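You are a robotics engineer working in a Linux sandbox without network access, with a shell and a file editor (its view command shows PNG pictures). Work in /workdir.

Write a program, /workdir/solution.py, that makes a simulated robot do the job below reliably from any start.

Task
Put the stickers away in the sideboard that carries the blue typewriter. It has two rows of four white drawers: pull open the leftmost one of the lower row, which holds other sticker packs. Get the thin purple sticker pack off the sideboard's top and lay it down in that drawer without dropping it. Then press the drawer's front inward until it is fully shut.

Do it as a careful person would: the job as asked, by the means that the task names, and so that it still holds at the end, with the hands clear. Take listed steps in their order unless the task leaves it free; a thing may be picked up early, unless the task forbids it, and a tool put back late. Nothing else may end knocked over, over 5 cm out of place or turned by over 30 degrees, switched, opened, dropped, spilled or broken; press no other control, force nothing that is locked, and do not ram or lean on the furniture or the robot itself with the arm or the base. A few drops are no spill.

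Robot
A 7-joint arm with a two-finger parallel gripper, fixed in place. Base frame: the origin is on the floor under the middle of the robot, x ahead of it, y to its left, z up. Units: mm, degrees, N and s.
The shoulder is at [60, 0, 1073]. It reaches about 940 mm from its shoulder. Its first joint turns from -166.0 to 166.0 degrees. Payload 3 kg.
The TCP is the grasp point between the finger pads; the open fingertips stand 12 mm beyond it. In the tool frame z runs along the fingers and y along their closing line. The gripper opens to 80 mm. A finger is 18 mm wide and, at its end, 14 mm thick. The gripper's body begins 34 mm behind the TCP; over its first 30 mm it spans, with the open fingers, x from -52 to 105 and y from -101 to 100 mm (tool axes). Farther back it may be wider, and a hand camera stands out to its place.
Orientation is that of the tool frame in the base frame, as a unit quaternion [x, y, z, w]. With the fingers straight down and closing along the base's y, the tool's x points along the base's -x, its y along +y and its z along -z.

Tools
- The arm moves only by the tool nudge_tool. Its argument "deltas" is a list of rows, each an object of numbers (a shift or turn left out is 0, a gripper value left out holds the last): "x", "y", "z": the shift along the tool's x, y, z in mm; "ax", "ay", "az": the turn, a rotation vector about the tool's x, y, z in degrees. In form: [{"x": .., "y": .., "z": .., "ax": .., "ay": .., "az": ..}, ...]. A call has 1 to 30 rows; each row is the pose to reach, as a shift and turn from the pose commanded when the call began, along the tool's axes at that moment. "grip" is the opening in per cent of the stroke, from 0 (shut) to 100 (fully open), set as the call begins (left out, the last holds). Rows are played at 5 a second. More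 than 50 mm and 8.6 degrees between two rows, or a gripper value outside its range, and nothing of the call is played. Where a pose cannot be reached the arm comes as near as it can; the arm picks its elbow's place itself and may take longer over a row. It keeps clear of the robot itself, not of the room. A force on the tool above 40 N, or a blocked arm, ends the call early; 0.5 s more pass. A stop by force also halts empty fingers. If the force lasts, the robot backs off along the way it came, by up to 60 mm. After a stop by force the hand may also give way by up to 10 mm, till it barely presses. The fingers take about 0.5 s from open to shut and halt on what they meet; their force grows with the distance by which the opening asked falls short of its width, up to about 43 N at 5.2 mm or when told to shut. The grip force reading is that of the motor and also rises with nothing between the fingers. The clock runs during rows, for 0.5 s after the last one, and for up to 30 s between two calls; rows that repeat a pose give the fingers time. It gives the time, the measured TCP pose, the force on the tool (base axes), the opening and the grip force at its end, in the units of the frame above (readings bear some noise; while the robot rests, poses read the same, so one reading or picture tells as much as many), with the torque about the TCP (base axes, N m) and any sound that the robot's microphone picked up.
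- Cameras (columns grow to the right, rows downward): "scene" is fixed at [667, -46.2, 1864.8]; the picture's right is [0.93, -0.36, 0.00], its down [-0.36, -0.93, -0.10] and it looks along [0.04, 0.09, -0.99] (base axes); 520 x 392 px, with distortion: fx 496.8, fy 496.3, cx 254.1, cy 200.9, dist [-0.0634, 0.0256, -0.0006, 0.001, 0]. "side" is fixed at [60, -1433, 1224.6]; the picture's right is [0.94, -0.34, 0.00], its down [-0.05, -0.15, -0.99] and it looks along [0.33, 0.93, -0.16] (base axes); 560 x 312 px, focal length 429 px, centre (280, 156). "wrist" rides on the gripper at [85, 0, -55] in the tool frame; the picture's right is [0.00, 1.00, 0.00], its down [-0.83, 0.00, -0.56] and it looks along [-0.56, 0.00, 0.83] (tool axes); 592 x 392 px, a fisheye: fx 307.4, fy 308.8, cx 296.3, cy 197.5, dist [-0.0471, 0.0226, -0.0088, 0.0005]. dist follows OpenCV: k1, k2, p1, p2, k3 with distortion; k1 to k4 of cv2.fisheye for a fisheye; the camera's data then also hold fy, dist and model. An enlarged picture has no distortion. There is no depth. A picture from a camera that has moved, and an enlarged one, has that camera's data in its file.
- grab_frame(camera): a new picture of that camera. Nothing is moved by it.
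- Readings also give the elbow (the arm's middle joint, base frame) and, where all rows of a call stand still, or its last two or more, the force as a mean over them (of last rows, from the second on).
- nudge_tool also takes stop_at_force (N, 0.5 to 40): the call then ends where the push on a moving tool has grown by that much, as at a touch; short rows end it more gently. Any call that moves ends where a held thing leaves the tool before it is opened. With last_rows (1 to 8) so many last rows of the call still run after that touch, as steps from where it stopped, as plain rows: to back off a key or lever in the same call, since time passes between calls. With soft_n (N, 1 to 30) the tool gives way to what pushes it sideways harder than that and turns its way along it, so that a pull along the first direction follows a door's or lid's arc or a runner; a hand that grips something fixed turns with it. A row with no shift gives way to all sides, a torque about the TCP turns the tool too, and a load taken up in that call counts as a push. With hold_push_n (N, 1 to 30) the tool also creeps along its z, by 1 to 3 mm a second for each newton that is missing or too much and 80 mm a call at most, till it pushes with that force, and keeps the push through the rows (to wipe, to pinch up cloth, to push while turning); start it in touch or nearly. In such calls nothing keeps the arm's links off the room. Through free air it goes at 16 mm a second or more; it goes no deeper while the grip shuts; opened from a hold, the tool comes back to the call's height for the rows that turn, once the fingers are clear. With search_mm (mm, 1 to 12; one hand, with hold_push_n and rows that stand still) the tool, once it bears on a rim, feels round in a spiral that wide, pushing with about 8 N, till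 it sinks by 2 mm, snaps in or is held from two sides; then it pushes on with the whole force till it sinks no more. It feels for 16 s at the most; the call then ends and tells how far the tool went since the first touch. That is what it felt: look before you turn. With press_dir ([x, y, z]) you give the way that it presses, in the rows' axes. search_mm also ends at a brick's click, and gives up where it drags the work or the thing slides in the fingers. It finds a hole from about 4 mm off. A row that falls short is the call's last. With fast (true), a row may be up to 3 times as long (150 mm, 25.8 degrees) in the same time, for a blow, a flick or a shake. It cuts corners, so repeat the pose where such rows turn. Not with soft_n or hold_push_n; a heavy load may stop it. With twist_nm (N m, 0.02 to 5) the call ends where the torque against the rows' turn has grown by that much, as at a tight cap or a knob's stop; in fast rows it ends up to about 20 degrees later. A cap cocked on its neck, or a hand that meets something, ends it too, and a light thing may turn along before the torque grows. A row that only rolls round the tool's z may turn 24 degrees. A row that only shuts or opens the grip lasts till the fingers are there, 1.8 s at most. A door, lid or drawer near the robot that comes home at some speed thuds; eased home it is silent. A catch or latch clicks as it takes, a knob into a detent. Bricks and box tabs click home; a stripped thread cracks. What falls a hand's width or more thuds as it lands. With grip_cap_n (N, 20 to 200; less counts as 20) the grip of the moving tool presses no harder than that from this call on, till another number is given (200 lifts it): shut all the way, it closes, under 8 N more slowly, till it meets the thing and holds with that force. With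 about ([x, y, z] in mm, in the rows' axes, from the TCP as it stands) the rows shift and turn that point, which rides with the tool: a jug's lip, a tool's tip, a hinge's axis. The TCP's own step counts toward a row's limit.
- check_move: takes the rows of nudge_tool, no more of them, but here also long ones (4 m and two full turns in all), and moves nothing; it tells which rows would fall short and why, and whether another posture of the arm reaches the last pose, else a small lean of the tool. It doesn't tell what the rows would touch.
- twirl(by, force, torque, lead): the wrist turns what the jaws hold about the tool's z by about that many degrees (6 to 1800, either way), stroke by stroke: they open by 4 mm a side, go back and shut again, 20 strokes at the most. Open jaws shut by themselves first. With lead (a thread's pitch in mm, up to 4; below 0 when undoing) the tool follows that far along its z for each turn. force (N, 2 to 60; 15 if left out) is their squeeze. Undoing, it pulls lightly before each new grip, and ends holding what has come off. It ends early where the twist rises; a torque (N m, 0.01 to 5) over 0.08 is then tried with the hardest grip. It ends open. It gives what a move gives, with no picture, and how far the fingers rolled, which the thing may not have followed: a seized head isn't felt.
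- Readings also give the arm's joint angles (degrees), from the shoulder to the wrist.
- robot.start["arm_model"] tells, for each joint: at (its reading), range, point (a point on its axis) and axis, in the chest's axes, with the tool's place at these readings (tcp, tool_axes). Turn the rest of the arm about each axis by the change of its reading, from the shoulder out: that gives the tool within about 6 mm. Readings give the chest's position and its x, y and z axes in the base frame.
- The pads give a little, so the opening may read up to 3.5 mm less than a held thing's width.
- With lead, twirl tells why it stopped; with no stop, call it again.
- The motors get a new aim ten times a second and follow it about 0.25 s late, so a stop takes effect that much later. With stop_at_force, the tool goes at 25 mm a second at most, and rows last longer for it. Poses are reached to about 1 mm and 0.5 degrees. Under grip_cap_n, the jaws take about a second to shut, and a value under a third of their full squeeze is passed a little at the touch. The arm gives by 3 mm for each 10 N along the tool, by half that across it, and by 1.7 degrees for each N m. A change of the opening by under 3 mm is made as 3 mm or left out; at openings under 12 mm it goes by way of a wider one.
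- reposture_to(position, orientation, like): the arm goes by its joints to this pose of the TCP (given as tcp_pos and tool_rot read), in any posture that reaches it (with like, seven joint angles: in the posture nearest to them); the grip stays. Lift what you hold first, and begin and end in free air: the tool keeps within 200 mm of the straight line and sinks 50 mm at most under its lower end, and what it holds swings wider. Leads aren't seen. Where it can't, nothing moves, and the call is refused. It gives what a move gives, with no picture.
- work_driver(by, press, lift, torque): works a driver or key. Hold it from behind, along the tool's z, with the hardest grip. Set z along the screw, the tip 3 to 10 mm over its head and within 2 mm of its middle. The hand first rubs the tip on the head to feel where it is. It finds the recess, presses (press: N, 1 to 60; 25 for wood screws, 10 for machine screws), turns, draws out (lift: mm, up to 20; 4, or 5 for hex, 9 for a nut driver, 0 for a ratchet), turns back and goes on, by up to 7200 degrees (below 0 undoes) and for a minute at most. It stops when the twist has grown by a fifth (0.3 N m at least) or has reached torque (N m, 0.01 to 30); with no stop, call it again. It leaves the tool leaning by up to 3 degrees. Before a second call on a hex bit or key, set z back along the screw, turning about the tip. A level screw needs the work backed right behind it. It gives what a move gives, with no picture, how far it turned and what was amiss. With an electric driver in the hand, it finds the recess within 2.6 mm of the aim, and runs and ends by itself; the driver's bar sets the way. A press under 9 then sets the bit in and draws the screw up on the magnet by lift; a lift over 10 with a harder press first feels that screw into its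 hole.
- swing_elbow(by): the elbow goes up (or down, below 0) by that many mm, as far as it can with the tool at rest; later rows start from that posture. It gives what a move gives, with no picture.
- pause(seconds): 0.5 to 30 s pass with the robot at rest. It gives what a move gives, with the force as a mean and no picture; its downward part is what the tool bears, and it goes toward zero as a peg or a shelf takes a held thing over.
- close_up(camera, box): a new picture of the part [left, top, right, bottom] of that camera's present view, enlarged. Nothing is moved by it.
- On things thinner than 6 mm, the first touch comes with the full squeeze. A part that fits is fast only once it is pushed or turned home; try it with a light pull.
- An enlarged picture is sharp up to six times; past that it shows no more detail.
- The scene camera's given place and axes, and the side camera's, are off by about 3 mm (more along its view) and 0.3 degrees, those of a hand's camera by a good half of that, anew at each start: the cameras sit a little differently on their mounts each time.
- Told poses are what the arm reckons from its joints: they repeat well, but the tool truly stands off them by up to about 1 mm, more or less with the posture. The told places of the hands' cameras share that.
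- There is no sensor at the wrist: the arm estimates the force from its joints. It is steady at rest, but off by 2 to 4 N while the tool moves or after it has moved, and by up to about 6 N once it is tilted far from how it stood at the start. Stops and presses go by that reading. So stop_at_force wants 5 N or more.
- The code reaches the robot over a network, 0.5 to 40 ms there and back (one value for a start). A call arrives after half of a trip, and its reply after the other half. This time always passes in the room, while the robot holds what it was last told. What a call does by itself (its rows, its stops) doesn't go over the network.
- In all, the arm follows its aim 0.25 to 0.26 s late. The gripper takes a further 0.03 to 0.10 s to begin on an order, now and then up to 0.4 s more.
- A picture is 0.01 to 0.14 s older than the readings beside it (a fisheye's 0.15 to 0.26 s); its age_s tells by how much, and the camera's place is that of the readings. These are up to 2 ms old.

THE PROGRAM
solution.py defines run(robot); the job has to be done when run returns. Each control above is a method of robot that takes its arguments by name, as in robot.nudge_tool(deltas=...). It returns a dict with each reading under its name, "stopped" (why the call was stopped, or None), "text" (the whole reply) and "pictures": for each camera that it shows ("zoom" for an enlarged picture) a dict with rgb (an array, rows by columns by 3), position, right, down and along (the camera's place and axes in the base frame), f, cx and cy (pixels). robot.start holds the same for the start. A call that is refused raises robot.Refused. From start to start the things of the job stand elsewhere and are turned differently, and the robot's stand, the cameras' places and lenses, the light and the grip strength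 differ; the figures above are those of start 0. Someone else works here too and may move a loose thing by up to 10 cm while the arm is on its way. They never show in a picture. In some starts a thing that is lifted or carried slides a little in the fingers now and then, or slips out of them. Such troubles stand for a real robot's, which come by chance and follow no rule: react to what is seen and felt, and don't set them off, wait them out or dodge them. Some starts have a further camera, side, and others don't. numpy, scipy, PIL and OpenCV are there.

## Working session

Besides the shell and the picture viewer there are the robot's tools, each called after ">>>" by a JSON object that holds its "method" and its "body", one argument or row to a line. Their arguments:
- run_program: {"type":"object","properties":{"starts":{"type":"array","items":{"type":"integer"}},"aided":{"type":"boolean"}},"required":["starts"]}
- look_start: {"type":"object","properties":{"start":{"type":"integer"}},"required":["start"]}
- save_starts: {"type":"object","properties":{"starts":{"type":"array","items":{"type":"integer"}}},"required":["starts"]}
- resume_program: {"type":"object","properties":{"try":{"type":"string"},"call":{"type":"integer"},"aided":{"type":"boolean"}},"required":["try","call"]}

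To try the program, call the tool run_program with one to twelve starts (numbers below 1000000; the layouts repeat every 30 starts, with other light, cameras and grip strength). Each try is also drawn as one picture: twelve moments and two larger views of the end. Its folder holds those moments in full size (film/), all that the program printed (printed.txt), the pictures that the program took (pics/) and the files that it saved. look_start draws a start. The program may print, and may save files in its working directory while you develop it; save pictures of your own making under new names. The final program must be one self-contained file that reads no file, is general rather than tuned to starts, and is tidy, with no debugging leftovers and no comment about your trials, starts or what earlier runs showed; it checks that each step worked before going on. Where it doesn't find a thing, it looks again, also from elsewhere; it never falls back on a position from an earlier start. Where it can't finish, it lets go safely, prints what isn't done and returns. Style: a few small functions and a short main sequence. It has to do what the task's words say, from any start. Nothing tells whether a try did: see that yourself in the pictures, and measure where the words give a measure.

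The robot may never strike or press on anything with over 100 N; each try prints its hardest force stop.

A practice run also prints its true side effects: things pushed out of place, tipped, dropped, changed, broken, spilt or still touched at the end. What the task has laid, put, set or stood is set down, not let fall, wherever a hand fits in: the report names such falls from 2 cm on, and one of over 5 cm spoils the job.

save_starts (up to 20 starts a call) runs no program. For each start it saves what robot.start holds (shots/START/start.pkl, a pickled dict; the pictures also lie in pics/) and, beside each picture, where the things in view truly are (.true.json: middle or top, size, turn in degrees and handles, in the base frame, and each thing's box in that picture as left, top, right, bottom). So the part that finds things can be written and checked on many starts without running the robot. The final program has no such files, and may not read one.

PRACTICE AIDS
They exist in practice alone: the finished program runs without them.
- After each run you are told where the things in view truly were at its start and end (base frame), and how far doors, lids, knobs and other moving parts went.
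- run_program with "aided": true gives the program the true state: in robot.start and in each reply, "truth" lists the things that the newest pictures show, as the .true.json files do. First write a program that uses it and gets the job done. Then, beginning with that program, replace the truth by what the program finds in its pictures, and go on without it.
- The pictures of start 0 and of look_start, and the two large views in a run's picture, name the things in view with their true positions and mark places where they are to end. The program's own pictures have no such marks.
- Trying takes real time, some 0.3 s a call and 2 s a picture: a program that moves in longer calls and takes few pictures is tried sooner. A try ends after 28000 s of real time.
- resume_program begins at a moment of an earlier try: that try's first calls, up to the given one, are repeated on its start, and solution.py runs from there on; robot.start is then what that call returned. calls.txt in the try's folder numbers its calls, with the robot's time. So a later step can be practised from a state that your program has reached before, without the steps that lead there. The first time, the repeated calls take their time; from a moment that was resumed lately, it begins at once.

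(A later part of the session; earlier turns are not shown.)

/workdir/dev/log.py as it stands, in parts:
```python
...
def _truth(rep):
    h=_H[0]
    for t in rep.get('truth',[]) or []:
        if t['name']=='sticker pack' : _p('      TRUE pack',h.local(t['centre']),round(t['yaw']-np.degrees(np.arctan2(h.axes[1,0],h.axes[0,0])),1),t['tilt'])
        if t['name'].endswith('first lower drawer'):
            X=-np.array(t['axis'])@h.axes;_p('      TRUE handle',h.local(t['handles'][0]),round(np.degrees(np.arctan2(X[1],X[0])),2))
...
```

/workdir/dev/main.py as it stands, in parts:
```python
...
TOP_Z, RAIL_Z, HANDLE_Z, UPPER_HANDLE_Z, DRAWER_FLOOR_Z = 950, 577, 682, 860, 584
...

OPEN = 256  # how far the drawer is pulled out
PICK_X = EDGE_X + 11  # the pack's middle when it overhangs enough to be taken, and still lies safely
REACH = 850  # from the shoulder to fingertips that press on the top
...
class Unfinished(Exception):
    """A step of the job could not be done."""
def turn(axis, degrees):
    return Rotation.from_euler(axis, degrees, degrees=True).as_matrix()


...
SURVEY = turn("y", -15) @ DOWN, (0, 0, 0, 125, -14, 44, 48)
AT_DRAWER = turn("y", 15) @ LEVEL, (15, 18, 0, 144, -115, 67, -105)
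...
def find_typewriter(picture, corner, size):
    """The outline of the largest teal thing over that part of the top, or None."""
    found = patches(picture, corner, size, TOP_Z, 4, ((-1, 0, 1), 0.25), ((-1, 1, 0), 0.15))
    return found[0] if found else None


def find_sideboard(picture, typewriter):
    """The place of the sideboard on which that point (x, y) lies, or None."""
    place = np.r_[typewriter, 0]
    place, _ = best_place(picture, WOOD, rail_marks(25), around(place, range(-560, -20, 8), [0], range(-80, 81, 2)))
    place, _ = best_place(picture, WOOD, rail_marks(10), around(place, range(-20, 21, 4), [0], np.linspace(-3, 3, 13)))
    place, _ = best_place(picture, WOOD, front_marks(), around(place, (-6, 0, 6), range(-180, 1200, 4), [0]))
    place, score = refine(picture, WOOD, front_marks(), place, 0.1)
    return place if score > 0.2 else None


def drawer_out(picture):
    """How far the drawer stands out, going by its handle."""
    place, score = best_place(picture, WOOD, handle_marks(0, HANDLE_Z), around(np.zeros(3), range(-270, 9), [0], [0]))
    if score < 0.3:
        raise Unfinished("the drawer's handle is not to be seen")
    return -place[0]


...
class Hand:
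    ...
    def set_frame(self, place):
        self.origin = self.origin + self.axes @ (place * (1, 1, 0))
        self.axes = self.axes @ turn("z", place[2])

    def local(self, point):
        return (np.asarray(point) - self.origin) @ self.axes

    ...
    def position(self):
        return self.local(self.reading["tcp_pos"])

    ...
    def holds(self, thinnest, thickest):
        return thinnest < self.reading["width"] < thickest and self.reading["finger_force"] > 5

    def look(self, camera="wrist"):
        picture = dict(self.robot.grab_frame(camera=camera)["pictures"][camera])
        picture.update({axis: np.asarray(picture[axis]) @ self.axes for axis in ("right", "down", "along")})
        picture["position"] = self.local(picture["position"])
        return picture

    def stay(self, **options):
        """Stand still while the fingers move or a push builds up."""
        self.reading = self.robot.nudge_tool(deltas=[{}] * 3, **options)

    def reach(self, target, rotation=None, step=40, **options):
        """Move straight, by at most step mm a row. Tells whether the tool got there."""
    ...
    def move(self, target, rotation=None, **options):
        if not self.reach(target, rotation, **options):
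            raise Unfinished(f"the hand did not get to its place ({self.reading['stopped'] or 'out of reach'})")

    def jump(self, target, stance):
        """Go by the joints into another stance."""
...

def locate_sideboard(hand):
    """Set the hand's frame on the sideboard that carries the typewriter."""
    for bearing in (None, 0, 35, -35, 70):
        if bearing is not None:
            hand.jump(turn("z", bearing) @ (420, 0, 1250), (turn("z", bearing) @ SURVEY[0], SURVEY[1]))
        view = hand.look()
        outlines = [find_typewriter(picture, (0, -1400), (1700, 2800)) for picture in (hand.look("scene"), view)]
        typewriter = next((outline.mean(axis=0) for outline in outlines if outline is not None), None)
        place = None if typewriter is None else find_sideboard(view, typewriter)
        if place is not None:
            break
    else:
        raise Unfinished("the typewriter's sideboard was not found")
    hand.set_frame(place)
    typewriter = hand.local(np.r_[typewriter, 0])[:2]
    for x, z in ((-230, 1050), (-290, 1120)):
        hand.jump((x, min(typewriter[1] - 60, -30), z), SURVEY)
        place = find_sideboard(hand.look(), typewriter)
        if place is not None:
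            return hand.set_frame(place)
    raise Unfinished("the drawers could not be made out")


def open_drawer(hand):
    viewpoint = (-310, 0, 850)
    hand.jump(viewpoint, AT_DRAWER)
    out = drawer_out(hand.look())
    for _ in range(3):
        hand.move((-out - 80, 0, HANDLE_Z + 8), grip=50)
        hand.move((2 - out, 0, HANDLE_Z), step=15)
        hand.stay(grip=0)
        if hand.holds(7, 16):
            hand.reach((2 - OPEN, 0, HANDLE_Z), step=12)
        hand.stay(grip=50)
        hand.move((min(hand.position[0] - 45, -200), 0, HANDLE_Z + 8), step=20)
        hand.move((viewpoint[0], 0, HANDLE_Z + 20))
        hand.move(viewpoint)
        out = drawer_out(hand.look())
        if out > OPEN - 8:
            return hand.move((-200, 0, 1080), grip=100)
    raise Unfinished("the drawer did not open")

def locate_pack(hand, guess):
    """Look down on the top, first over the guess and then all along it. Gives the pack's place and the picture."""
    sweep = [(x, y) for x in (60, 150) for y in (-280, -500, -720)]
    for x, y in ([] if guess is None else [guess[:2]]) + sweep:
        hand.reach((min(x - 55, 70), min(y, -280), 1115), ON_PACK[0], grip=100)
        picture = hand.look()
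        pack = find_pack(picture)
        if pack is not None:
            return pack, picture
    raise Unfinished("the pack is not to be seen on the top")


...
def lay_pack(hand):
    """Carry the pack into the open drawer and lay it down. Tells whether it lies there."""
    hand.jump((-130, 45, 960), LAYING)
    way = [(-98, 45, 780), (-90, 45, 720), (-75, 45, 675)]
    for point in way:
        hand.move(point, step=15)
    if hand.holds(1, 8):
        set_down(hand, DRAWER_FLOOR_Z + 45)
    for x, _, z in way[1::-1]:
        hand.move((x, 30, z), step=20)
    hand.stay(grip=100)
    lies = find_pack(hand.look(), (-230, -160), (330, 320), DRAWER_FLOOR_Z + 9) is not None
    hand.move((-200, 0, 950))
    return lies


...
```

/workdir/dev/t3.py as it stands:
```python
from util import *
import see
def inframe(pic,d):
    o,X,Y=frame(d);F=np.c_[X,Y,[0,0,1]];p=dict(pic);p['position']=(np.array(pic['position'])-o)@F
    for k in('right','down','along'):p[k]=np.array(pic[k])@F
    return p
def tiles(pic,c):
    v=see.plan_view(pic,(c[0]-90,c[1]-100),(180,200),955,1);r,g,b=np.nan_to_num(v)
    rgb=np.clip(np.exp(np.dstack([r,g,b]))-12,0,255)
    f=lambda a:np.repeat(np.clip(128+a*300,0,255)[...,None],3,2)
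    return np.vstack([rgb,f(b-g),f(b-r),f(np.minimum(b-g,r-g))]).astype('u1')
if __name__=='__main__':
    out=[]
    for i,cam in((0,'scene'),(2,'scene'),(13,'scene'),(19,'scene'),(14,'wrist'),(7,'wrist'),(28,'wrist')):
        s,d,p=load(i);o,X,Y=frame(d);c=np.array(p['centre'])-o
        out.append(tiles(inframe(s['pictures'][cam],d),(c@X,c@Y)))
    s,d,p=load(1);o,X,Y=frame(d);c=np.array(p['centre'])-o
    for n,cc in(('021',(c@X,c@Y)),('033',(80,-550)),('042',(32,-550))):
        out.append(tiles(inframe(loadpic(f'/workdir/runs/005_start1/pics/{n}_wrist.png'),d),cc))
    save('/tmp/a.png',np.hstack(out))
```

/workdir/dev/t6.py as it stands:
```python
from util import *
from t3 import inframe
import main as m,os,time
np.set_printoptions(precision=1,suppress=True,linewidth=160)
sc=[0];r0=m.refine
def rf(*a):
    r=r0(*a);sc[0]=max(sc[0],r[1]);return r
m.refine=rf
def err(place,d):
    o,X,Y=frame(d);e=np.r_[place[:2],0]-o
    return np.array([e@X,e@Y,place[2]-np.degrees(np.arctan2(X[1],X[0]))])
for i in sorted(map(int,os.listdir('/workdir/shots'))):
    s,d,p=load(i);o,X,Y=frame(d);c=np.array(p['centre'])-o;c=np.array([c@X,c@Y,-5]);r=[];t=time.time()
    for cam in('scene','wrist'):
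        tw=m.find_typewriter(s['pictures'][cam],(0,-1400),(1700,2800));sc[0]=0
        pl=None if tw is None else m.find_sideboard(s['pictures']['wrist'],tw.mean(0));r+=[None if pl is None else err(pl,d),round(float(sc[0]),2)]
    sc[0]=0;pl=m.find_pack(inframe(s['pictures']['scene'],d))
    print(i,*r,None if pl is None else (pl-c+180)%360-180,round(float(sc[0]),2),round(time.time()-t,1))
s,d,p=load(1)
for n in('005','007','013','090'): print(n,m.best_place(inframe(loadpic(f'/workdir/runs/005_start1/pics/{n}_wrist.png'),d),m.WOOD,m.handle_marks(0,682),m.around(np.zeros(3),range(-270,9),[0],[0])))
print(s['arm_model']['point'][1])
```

View /tmp/m.png

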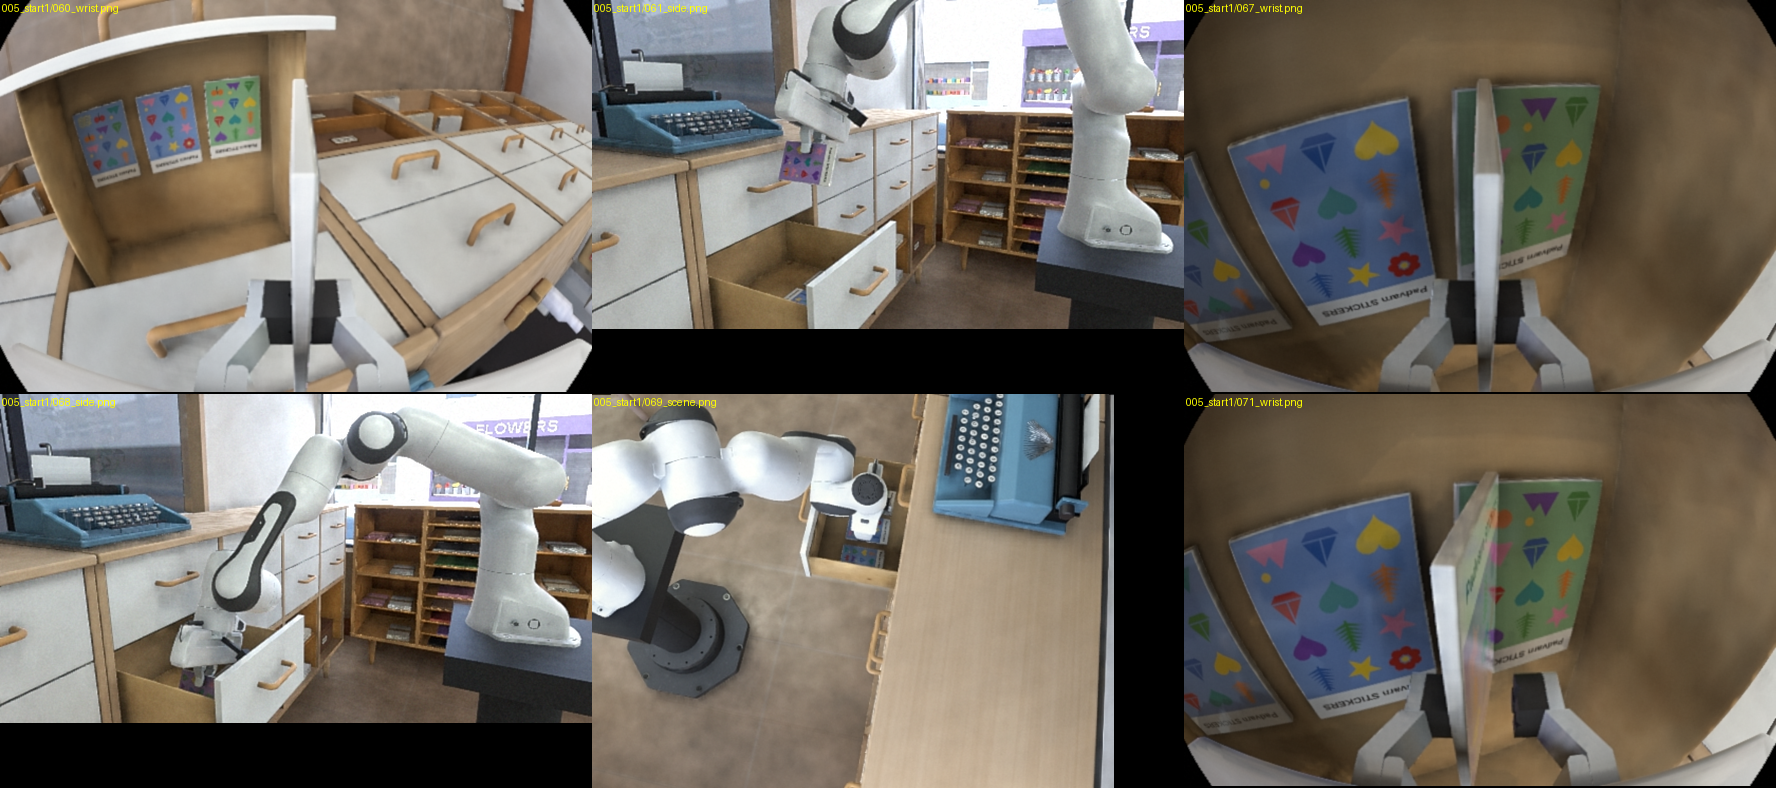

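```bash
cd /workdir/dev; python - <<'E'
s=open('main.py').read()
a=s.index('def locate_sideboard');b=s.index('def locate_pack')
s=s[:a]+'''def locate_sideboard(hand):
    """Set the hand's frame on the sideboard that carries the typewriter."""
    for bearing in (None, 0, 35, -35, 70):
        if bearing is not None:
            hand.jump(turn("z", bearing) @ (420, 0, 1250), (turn("z", bearing) @ SURVEY[0], SURVEY[1]))
        view = hand.look()
        typewriter = typewriter_foot(hand.look("scene")) or typewriter_foot(view)
        place = find_sideboard(view, typewriter) if typewriter else None
        if place is not None:
            break
    else:
        raise Unfinished("the typewriter's sideboard was not found")
    hand.set_frame(place)
    for viewpoint in ((-230, -30, 1050), (-290, -80, 1120)):
        hand.jump(viewpoint, SURVEY)
        place = find_sideboard(hand.look(), hand.local(typewriter))
        if place is not None:
            return hand.set_frame(place)
    raise Unfinished("the drawers could not be made out")


def open_drawer(hand):
    """Pinch the handle and draw the drawer out to the end of its runners."""
    viewpoint, out = (-310, 0, 850), 0
    hand.jump(viewpoint, AT_DRAWER)
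    for _ in range(3):
        hand.move((-out - 70, 0, HANDLE_Z + 6), grip=50)
        hand.move((2 - out, 0, HANDLE_Z), step=15)
        hand.stay(grip=0)
        if hand.holds(7, 16):
            hand.reach((15 - TRAVEL, 0, HANDLE_Z), step=12)
            hand.reach((-12 - TRAVEL, 0, HANDLE_Z), step=1.5, stop_at_force=10)
        opened = hand.holds(7, 16) and hand.position[0] < 9 - TRAVEL
        hand.stay(grip=50)
        hand.move((viewpoint[0], 0, HANDLE_Z + 10), step=20)
        hand.move(viewpoint)
        out = drawer_out(hand.look())
        if opened and out > TRAVEL - 15:
            return hand.move((-200, 0, 1080), grip=100)
    raise Unfinished("the drawer did not open")


'''+s[b:]
s=s.replace('''OPEN = 256  # how far the drawer is pulled out
''','''TRAVEL = 260  # of the drawer on its runners
''')
s=s.replace('''def find_sideboard(picture, typewriter):
    """The place of the sideboard on which that point (x, y) lies, or None."""
    place = np.r_[typewriter, 0]
''','''def typewriter_foot(picture):
    """The point of the typewriter's outline nearest to the camera, which its height displaces least, or None."""
    outline = find_typewriter(picture, (0, -1400), (1700, 2800))
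    if outline is not None:
        return (*outline[np.linalg.norm(outline - picture["position"][:2], axis=1).argmin()], 0)


def find_sideboard(picture, typewriter):
    """The place of the sideboard on which that point lies, or None."""
    place = np.array(typewriter, float)
''').replace('range(-180, 1200, 4)','range(-260, 1280, 4)').replace('range(-270, 9)','range(-275, 9)')
s=s.replace('way = [(-98, 45, 780), (-90, 45, 720), (-75, 45, 675)]','way = [(-110, 45, 790), (-110, 45, 760), (-78, 45, 712), (-76, 45, 675)]').replace('way[1::-1]','way[2::-1]')
open('main.py','w').write(s)
s=open('t6.py').read()
s=s.replace("m.find_typewriter(s['pictures'][cam],(0,-1400),(1700,2800))","m.typewriter_foot(s['pictures'][cam])").replace('tw.mean(0)','tw')
open('t6.py','w').write(s)
E
python t6.py | cut -c1-60; cat main.py log.py > ../solution.py
```

```text
0 [-4.4 -3.4  0.3] 0.52 [-4.3 -3.4  0.3] 0.52 [-3.7  4.   0.
1 [-1.8 -1.4  0.2] 0.5 [-1.8 -1.4  0.2] 0.5 [ 3.3  0.7 -0.4]
2 [-2.   2.  -0.1] 0.48 [-2.   2.  -0.1] 0.48 [  4.6 -10.2  
3 [-4.   2.5  0. ] 0.57 [-4.   2.5  0. ] 0.57 [ 8.   1.  -0.
4 [-1.8 -2.4 -0.2] 0.38 [-1.6 -2.2 -0.2] 0.38 [-5.1 -0.9  0.
5 [-3.  -3.5 -0.1] 0.4 [-3.  -3.5 -0.1] 0.4 [ 0.9 -1.7 -0.3]
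6 [-3.   3.6  0. ] 0.38 None 0.0 [-2.8  1.8 -0.2] 0.48 0.3
7 [-1.  -2.5  0.1] 0.45 [-1.  -2.5  0.1] 0.45 [ 2.4 -2.6  0.
8 [-2.1 -2.6 -0.2] 0.5 [-2.1 -2.6 -0.2] 0.5 [2.6 1.4 0.8] 0.
9 [-4.  -1.  -0.1] 0.5 [-4.  -1.  -0.1] 0.5 [0.9 3.5 0.2] 0.
10 [ 3.4  1.1 -0.2] 0.41 [ 3.2  1.2 -0.2] 0.41 [ 1.3  0.3 -0
11 [-0.5 -2.5 -0.1] 0.55 [-0.5 -2.5 -0.1] 0.55 [-2.   2.7  0
12 [-1.   1.5  0.1] 0.57 [-1.   1.5  0.1] 0.57 [ 2.7 -1.5 -0
13 [-3.5 -5.   0.1] 0.52 [-3.5 -5.   0.1] 0.52 [-5.6 -5.5 -0
14 [-3.  -2.5  0. ] 0.33 [-3.  -2.5  0. ] 0.33 [-3.8  0.4  0
15 [-0.5  0.   0. ] 0.49 [-0.5  0.   0. ] 0.49 [ 1.9 -3.3  0
16 [-3.5 -3.  -0.1] 0.55 [-3.5 -3.  -0.1] 0.55 [-3.4 -1.1 -0
17 [-1.   3.8 -0.1] 0.51 [-1.   3.8 -0.1] 0.51 [ 2.9 -3.3  0
18 [ 2.  -5.5 -0.1] 0.55 [ 2.  -5.5 -0.1] 0.55 [-3.6 -4.1  0
19 [-3.1 -3.4  0. ] 0.46 [-3.1 -3.3  0.1] 0.46 [-0.6 -1.8 -0
20 [-1.   1.5 -0.1] 0.48 [-1.   1.5 -0.1] 0.48 [ 5.   3.6 -0
21 [-2.  -0.5 -0.1] 0.51 [-1.5 -0.5 -0.1] 0.51 [-1.3 -6.2  0
22 [-4.  -4.  -0.1] 0.54 [-4.  -4.  -0.1] 0.54 [-2.4  0.3  0
23 [-2.5 -4.  -0.1] 0.58 [-2.5 -4.  -0.1] 0.58 [-6.  -1.7  0
24 [ 0.3 -0.3 -0.1] 0.47 [ 0.3  0.1 -0.1] 0.47 [ 1.1  2.4 -0
25 [-3.5  2.   0.1] 0.52 [-3.5  2.   0.1] 0.52 [-1.4 -6.2 -0
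26 [-2. -1.  0.] 0.53 [-2. -1.  0.] 0.53 [-0.9  5.8 -0.6] 0.
27 [-0.5 -1.  -0.1] 0.51 [-0.5 -1.  -0.1] 0.51 [-4.9 -1.6  0
28 [-0.5  1.  -0.1] 0.46 [-0.5  1.  -0.1] 0.46 [ 0.5 -1.  -0
29 [-2.5 -2.  -0.1] 0.55 [-2.5 -2.  -0.1] 0.55 [-3.6 -2.2  0
30 [-2.5  3.4 -0.2] 0.51 [-2.4  3.4 -0.2] 0.51 [-1.8 -3.9  0
31 [-0.5 -2.  -0.3] 0.46 [-0.5 -2.  -0.3] 0.46 [-5.3  3.7  0
34 [ 3.8 -4.3 -0.2] 0.34 None 0.0 [-0.3  4.3  0. ] 0.52 0.3
36 [-4.1 -0.8 -0.3] 0.42 [-4.  -0.7 -0.3] 0.42 [-4.8  3.8  0
40 [ 6.3  0.8 -0.2] 0.35 [ 6.5  0.9 -0.2] 0.35 [ 0.  -1.3 -0
43 [-1.5 -4.5 -0.1] 0.52 [-1.5 -4.5 -0.1] 0.52 [-1.4  3.2 -0
44 [ 1.  -2.  -0.2] 0.52 [ 1.  -2.  -0.2] 0.52 [ 2.6  3.9 -0
46 [ 2.5  1.5 -0.1] 0.53 [ 2.5  1.5 -0.1] 0.53 [1.8 2.1 0.2]
48 [-2.5 -3.5 -0.2] 0.52 [-2.5 -3.5 -0.2] 0.52 [8.7 2.7 0.2]
49 [0.1 0.3 0. ] 0.39 None 0.0 [0.5 3.3 0.2] 0.47 0.3
005 (array([4., 0., 0.]), np.float32(0.9100256))
007 (array([-9.,  0.,  0.]), np.float32(0.73523146))
013 (array([-255.,    0.,    0.]), np.float32(0.58534795))
090 (array([-246.,    0.,    0.]), np.float32(0.89850414))
[60.0, 0.0, 0.0]
```

>>> {"method": "run_program", "body": {
  "starts": [1,19],
  "aided": true
}}

```text
start 1: the program crashed; ended at 29 s after 17 calls; force stops 0; side effects: none; picture: runs/009_start1/film.png
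truly, at the start (base frame, mm): typewriter sideboard first lower drawer middle [860.0, 323.0, 635.0], slid to 0.0 (shut 0.0, open 260.0); sticker pack middle [860.0, -152.0, 952.0], turned -5.0 degrees
truly, at the end (base frame, mm): typewriter sideboard first lower drawer middle [600.0, 323.0, 635.0], slid to 260.0 (shut 0.0, open 260.0); sticker pack middle [860.0, -152.0, 952.0], turned -5.0 degrees; typewriter sideboard first lower drawer top [640.0, 323.0, 584.0], turned -90.0 degrees; sticker pack middle [629.0, 325.0, 587.0], turned -89.0 degrees; sticker pack middle [629.0, 225.0, 587.0], turned -88.0 degrees; sticker pack middle [629.0, 421.0, 587.0], turned -91.0 degrees; space bar middle [791.0, 360.0, 984.0], slid to -0.0 (shut 0.0, open 8.0); letter n key middle [810.0, 326.0, 992.0], slid to -0.0 (shut 0.0, open 9.0); letter m key middle [810.0, 304.0, 992.0], slid to -0.0 (shut 0.0, open 9.0); letter b key middle [810.0, 349.0, 992.0], slid to -0.0 (shut 0.0, open 9.0); letter v key middle [810.0, 371.0, 992.0], slid to -0.0 (shut 0.0, open 9.0); letter c key middle [810.0, 394.0, 992.0], slid to -0.0 (shut 0.0, open 9.0); letter x key middle [810.0, 416.0, 992.0], slid to -0.0 (shut 0.0, open 9.0)
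truly, parts that move: typewriter sideboard first lower drawer slides from 0 (shut) to 260 (open) mm: 0 at the start, 0 to 260 on the way, 260 at the end; space bar slides from 0 (shut) to 8 (open) mm: -0 at the start, -0 to -0 on the way, -0 at the end; letter m key slides from 0 (shut) to 9 (open) mm: -0 at the start, -0 to -0 on the way, -0 at the end; letter n key slides from 0 (shut) to 9 (open) mm: -0 at the start, -0 to -0 on the way, -0 at the end; letter b key slides from 0 (shut) to 9 (open) mm: -0 at the start, -0 to -0 on the way, -0 at the end; letter v key slides from 0 (shut) to 9 (open) mm: -0 at the start, -0 to -0 on the way, -0 at the end; letter c key slides from 0 (shut) to 9 (open) mm: -0 at the start, -0 to -0 on the way, -0 at the end; letter k key slides from 0 (shut) to 9 (open) mm: -0 at the start, -0 to -0 on the way, -0 at the end
Traceback (most recent call last):
  File "solution.py", line 463, in run
    def run(robot): _run(_R(robot))
                    ~~~~^^^^^^^^^^^
  File "solution.py", line 415, in run
    open_drawer(hand)
    ~~~~~~~~~~~^^^^^^
  File "solution.py", line 286, in open_drawer
    out = drawer_out(hand.look())
                     ~~~~~~~~~^^
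  File "solution.py", line 198, in look
    picture = dict(self.robot.grab_frame(camera=camera)["pictures"][camera])
                   ~~~~~~~~~~~~~~~~~~~~~^^^^^^^^^^^^^^^
  File "solution.py", line 447, in f
    if k=='grab_frame': _p(s.n,'/'.join(names),kw['camera']);_truth(rep);return rep
                                                             ~~~~~~^^^^^
  File "solution.py", line 438, in _truth
    X=-np.array(t['axis'])@h.axes;_p('      TRUE handle',h.local(t['handles'][0]),round(np.degrees(np.arctan2(X[1],X[0])),2))
                ~^^^^^^^^
KeyError: 'axis'

start 19: the program crashed; ended at 30 s after 17 calls; force stops 0; side effects: none; picture: runs/009_start19/film.png
truly, at the start (base frame, mm): typewriter sideboard first lower drawer middle [414.0, 872.0, 635.0], slid to 0.0 (shut 0.0, open 260.0); sticker pack middle [552.0, 735.0, 952.0], turned 40.0 degrees
truly, at the end (base frame, mm): typewriter sideboard first lower drawer middle [231.0, 688.0, 635.0], slid to 259.8 (shut 0.0, open 260.0); sticker pack middle [552.0, 735.0, 952.0], turned 40.0 degrees; typewriter sideboard first lower drawer top [259.0, 717.0, 584.0], turned -45.0 degrees; sticker pack middle [251.0, 710.0, 587.0], turned -44.0 degrees; sticker pack middle [320.0, 640.0, 587.0], turned -43.0 degrees; sticker pack middle [182.0, 778.0, 587.0], turned -46.0 degrees; space bar middle [340.0, 849.0, 984.0], slid to -0.0 (shut 0.0, open 8.0); letter m key middle [393.0, 823.0, 992.0], slid to -0.0 (shut 0.0, open 9.0); letter b key middle [361.0, 855.0, 992.0], slid to -0.0 (shut 0.0, open 9.0); letter v key middle [345.0, 871.0, 992.0], slid to -0.0 (shut 0.0, open 9.0); letter c key middle [329.0, 887.0, 992.0], slid to -0.0 (shut 0.0, open 9.0); letter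 x key middle [313.0, 903.0, 992.0], slid to -0.0 (shut 0.0, open 9.0)
truly, parts that move: typewriter sideboard first lower drawer slides from 0 (shut) to 260 (open) mm: 0 at the start, 0 to 259.8 on the way, 259.8 at the end; space bar slides from 0 (shut) to 8 (open) mm: -0 at the start, -0 to -0 on the way, -0 at the end; letter m key slides from 0 (shut) to 9 (open) mm: -0 at the start, -0 to -0 on the way, -0 at the end; letter n key slides from 0 (shut) to 9 (open) mm: -0 at the start, -0 to -0 on the way, -0 at the end; letter b key slides from 0 (shut) to 9 (open) mm: -0 at the start, -0 to -0 on the way, -0 at the end; letter v key slides from 0 (shut) to 9 (open) mm: -0 at the start, -0 to -0 on the way, -0 at the end; letter c key slides from 0 (shut) to 9 (open) mm: -0 at the start, -0 to -0 on the way, -0 at the end; letter k key slides from 0 (shut) to 9 (open) mm: -0 at the start, -0 to -0 on the way, -0 at the end
Traceback (most recent call last):
  File "solution.py", line 463, in run
    def run(robot): _run(_R(robot))
                    ~~~~^^^^^^^^^^^
  File "solution.py", line 415, in run
    open_drawer(hand)
    ~~~~~~~~~~~^^^^^^
  File "solution.py", line 286, in open_drawer
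    out = drawer_out(hand.look())
                     ~~~~~~~~~^^
  File "solution.py", line 198, in look
    picture = dict(self.robot.grab_frame(camera=camera)["pictures"][camera])
                   ~~~~~~~~~~~~~~~~~~~~~^^^^^^^^^^^^^^^
  File "solution.py", line 447, in f
    if k=='grab_frame': _p(s.n,'/'.join(names),kw['camera']);_truth(rep);return rep
                                                             ~~~~~~^^^^^
  File "solution.py", line 438, in _truth
    X=-np.array(t['axis'])@h.axes;_p('      TRUE handle',h.local(t['handles'][0]),round(np.degrees(np.arctan2(X[1],X[0])),2))
                ~^^^^^^^^
KeyError: 'axis'
```

```bash
cd /workdir/dev; sed -i "s/if t\['name'\].endswith('first lower drawer'):/if t['name'].endswith('first lower drawer') and 'axis' in t and t.get('handles'):/" log.py; sed -i "s/if t\['name'\]=='sticker pack' :/if t['name']=='sticker pack' and 'centre' in t and abs(t['centre'][2]-587)>1.5:/; s/t\['tilt'\]/t.get('tilt')/" log.py; cat main.py log.py > ../solution.py; cat ../runs/009_start1/log.txt
```

```text
1 locate_sideboard/look wrist
      TRUE handle [708. 323. 682.] 0.0
      TRUE pack [ 860. -152.  952.] -5.0 0
2 locate_sideboard/look scene
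      TRUE handle [708. 323. 682.] 0.0
      TRUE pack [ 860. -152.  952.] -5.0 0
     refine [706.7 321.6   0.2] 0.5
   = find_sideboard [706.7 321.6   0.2]
3 locate_sideboard/jump t 2.4 [-230.3  -29.7 1050. ] F [ 0.3 -0.7  0.5] w 80.0 0.1 [38, -11, -1, 137, -14, 42, 46] 
4 locate_sideboard/jump/stay t 3.5 [-230.3  -29.8 1050. ] F [-0.1 -0.3  1. ] w 80.0 0.1 [38, -11, -1, 138, -14, 42, 46]  mean force: [-0.08, -0.35, 0.8]
5 locate_sideboard/look wrist
      TRUE handle [  1.3   1.4 682. ] -0.25
      TRUE pack [ 151.3 -474.2  952. ] -5.2 0
     refine [1.4 0.6 0. ] 0.45
   = find_sideboard [1.4 0.6 0. ]
6 open_drawer/jump t 8.0 [-309.7    0.3  850.4] F [-0.5 -0.9  1.2] w 80.0 0.1 [58, 19, 4, 149, -115, 70, -102] 
7 open_drawer/jump/stay t 9.1 [-309.6    0.2  850.5] F [-0.4 -1.1  1.3] w 80.0 0.0 [58, 19, 4, 149, -115, 70, -102]  mean force: [-0.4, -1.07, 1.32]
8 open_drawer t 11.6 [-70.4  -0.6 687.4] F [-1.  -1.2  1.5] w 40.0 0.0 [44, 59, -7, 104, -136, 59, -98]  mean force: [-0.7, -0.99, 1.11]
9 open_drawer t 13.5 [  2.    0.6 681.8] F [-1.1 -0.9  0.6] w 40.0 0.0 [40, 66, -8, 89, -137, 51, -102]  mean force: [-0.98, -0.85, 0.69]
10 open_drawer/stay t 14.9 [  1.8   0.6 681.3] F [-1.8 -0.8  0.8] w 11.8 29.4 [40, 66, -8, 89, -137, 51, -102]  mean force: [-1.54, -0.8, 0.63]
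11 open_drawer t 20.0 [-240.8    1.6  681.3] F [ 8.6  4.1 -0.4] w 11.8 28.4 [55, 52, -1, 126, -125, 74, -91]  mean force: [8.36, 4.26, -0.38]
12 open_drawer t 21.1 [-244.8    1.8  681.3] F [ 9.   8.  -5.1] w 11.8 29.2 [56, 52, -1, 126, -125, 74, -91]  mean force: [8.93, 8.04, -5.12]
13 open_drawer t 24.1 [-258.2    1.8  681.2] F [-1.7 -1.2  1.2] w 11.8 29.6 [56, 52, 0, 128, -124, 74, -90] stopped in row 12: the force on the tool changed by as much 
14 open_drawer/stay t 25.4 [-258.2    1.8  681.2] F [-0.9 -0.5  1.3] w 39.8 0.1 [56, 52, 0, 128, -124, 74, -90]  mean force: [-0.92, -0.61, 0.97]
15 open_drawer t 27.0 [-310.4   -0.9  692.6] F [-0.8 -1.6  2.9] w 39.8 0.1 [60, 49, 3, 134, -119, 78, -89]  mean force: [-0.7, -1.58, 2.84]
16 open_drawer t 28.7 [-310.3   -0.2  849.8] F [-0.8 -1.1  0.9] w 39.8 0.1 [58, 19, 3, 149, -115, 70, -102]  mean force: [-0.99, -1.16, 1.61]
17 open_drawer/look wrist
      TRUE handle [-260.1    2.   682. ] -0.25
      TRUE pack [ 149.9 -474.8  952. ] -5.2 0
```

>>> {"method": "run_program", "body": {
  "starts": [1,19],
  "aided": true
}}

```text
start 1: the program ran to its end; ended at 152 s after 92 calls; force stops 1, the hardest at 42 N; side effects: none; picture: runs/010_start1/film.png
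truly, at the start (base frame, mm): typewriter sideboard first lower drawer middle [860.0, 323.0, 635.0], slid to 0.0 (shut 0.0, open 260.0); sticker pack middle [860.0, -152.0, 952.0], turned -5.0 degrees
truly, at the end (base frame, mm): typewriter sideboard first lower drawer middle [860.0, 323.0, 635.0], slid to -0.0 (shut 0.0, open 260.0); sticker pack middle [890.0, 385.0, 592.0], turned 92.0 degrees; typewriter sideboard first upper drawer middle [860.0, 323.0, 813.0], slid to 0.0 (shut 0.0, open 260.0); space bar middle [791.0, 360.0, 984.0], slid to -0.0 (shut 0.0, open 8.0); letter n key middle [810.0, 326.0, 992.0], slid to -0.0 (shut 0.0, open 9.0); letter m key middle [810.0, 304.0, 992.0], slid to -0.0 (shut 0.0, open 9.0); letter b key middle [810.0, 349.0, 992.0], slid to -0.0 (shut 0.0, open 9.0); letter v key middle [810.0, 371.0, 992.0], slid to -0.0 (shut 0.0, open 9.0); letter c key middle [810.0, 394.0, 992.0], slid to -0.0 (shut 0.0, open 9.0); letter x key middle [810.0, 416.0, 992.0], slid to -0.0 (shut 0.0, open 9.0); letter j key middle [831.0, 315.0, 1001.0], slid to -0.0 (shut 0.0, open 9.0); letter z key middle [810.0, 439.0, 992.0], slid to -0.0 (shut 0.0, open 9.0); letter h key middle [831.0, 337.0, 1001.0], slid to -0.0 (shut 0.0, open 9.0); letter k key middle [831.0, 292.0, 1001.0], slid to -0.0 (shut 0.0, open 9.0); letter g key middle [831.0, 360.0, 1001.0], slid to -0.0 (shut 0.0, open 9.0); letter l key middle [831.0, 270.0, 1001.0], slid to -0.0 (shut 0.0, open 9.0)
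truly, parts that move: typewriter sideboard first lower drawer slides from 0 (shut) to 260 (open) mm: 0 at the start, 0 to 260 on the way, -0 at the end; space bar slides from 0 (shut) to 8 (open) mm: -0 at the start, -0 to -0 on the way, -0 at the end; letter m key slides from 0 (shut) to 9 (open) mm: -0 at the start, -0 to -0 on the way, -0 at the end; letter n key slides from 0 (shut) to 9 (open) mm: -0 at the start, -0 to -0 on the way, -0 at the end; letter b key slides from 0 (shut) to 9 (open) mm: -0 at the start, -0 to -0 on the way, -0 at the end; letter v key slides from 0 (shut) to 9 (open) mm: -0 at the start, -0 to -0 on the way, -0 at the end; letter c key slides from 0 (shut) to 9 (open) mm: -0 at the start, -0 to -0 on the way, -0 at the end; letter k key slides from 0 (shut) to 9 (open) mm: -0 at the start, -0 to -0 on the way, -0 at the end

start 19: the program ran to its end; ended at 147 s after 82 calls; force stops 0; side effects: none; picture: runs/010_start19/film.png
truly, at the start (base frame, mm): typewriter sideboard first lower drawer middle [414.0, 872.0, 635.0], slid to 0.0 (shut 0.0, open 260.0); sticker pack middle [552.0, 735.0, 952.0], turned 40.0 degrees
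truly, at the end (base frame, mm): typewriter sideboard first lower drawer middle [414.0, 872.0, 635.0], slid to -0.0 (shut 0.0, open 260.0); sticker pack middle [395.0, 936.0, 592.0], turned 138.0 degrees; typewriter sideboard first upper drawer middle [414.0, 872.0, 813.0], slid to 0.0 (shut 0.0, open 260.0); space bar middle [340.0, 849.0, 984.0], slid to -0.0 (shut 0.0, open 8.0); letter m key middle [393.0, 823.0, 992.0], slid to -0.0 (shut 0.0, open 9.0); letter b key middle [361.0, 855.0, 992.0], slid to -0.0 (shut 0.0, open 9.0); letter v key middle [345.0, 871.0, 992.0], slid to -0.0 (shut 0.0, open 9.0); letter c key middle [329.0, 887.0, 992.0], slid to -0.0 (shut 0.0, open 9.0); letter x key middle [313.0, 903.0, 992.0], slid to -0.0 (shut 0.0, open 9.0); letter j key middle [400.0, 846.0, 1001.0], slid to -0.0 (shut 0.0, open 9.0); letter h key middle [384.0, 862.0, 1001.0], slid to -0.0 (shut 0.0, open 9.0); letter z key middle [298.0, 918.0, 992.0], slid to -0.0 (shut 0.0, open 9.0); letter k key middle [416.0, 830.0, 1001.0], slid to -0.0 (shut 0.0, open 9.0); letter g key middle [368.0, 878.0, 1001.0], slid to -0.0 (shut 0.0, open 9.0); letter l key middle [432.0, 814.0, 1001.0], slid to -0.0 (shut 0.0, open 9.0); letter f key middle [352.0, 894.0, 1001.0], slid to -0.0 (shut 0.0, open 9.0)
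truly, parts that move: typewriter sideboard first lower drawer slides from 0 (shut) to 260 (open) mm: 0 at the start, 0 to 259.9 on the way, -0 at the end; space bar slides from 0 (shut) to 8 (open) mm: -0 at the start, -0 to -0 on the way, -0 at the end; letter m key slides from 0 (shut) to 9 (open) mm: -0 at the start, -0 to -0 on the way, -0 at the end; letter n key slides from 0 (shut) to 9 (open) mm: -0 at the start, -0 to -0 on the way, -0 at the end; letter b key slides from 0 (shut) to 9 (open) mm: -0 at the start, -0 to -0 on the way, -0 at the end; letter v key slides from 0 (shut) to 9 (open) mm: -0 at the start, -0 to -0 on the way, -0 at the end; letter c key slides from 0 (shut) to 9 (open) mm: -0 at the start, -0 to -0 on the way, -0 at the end; letter k key slides from 0 (shut) to 9 (open) mm: -0 at the start, -0 to -0 on the way, -0 at the end
```

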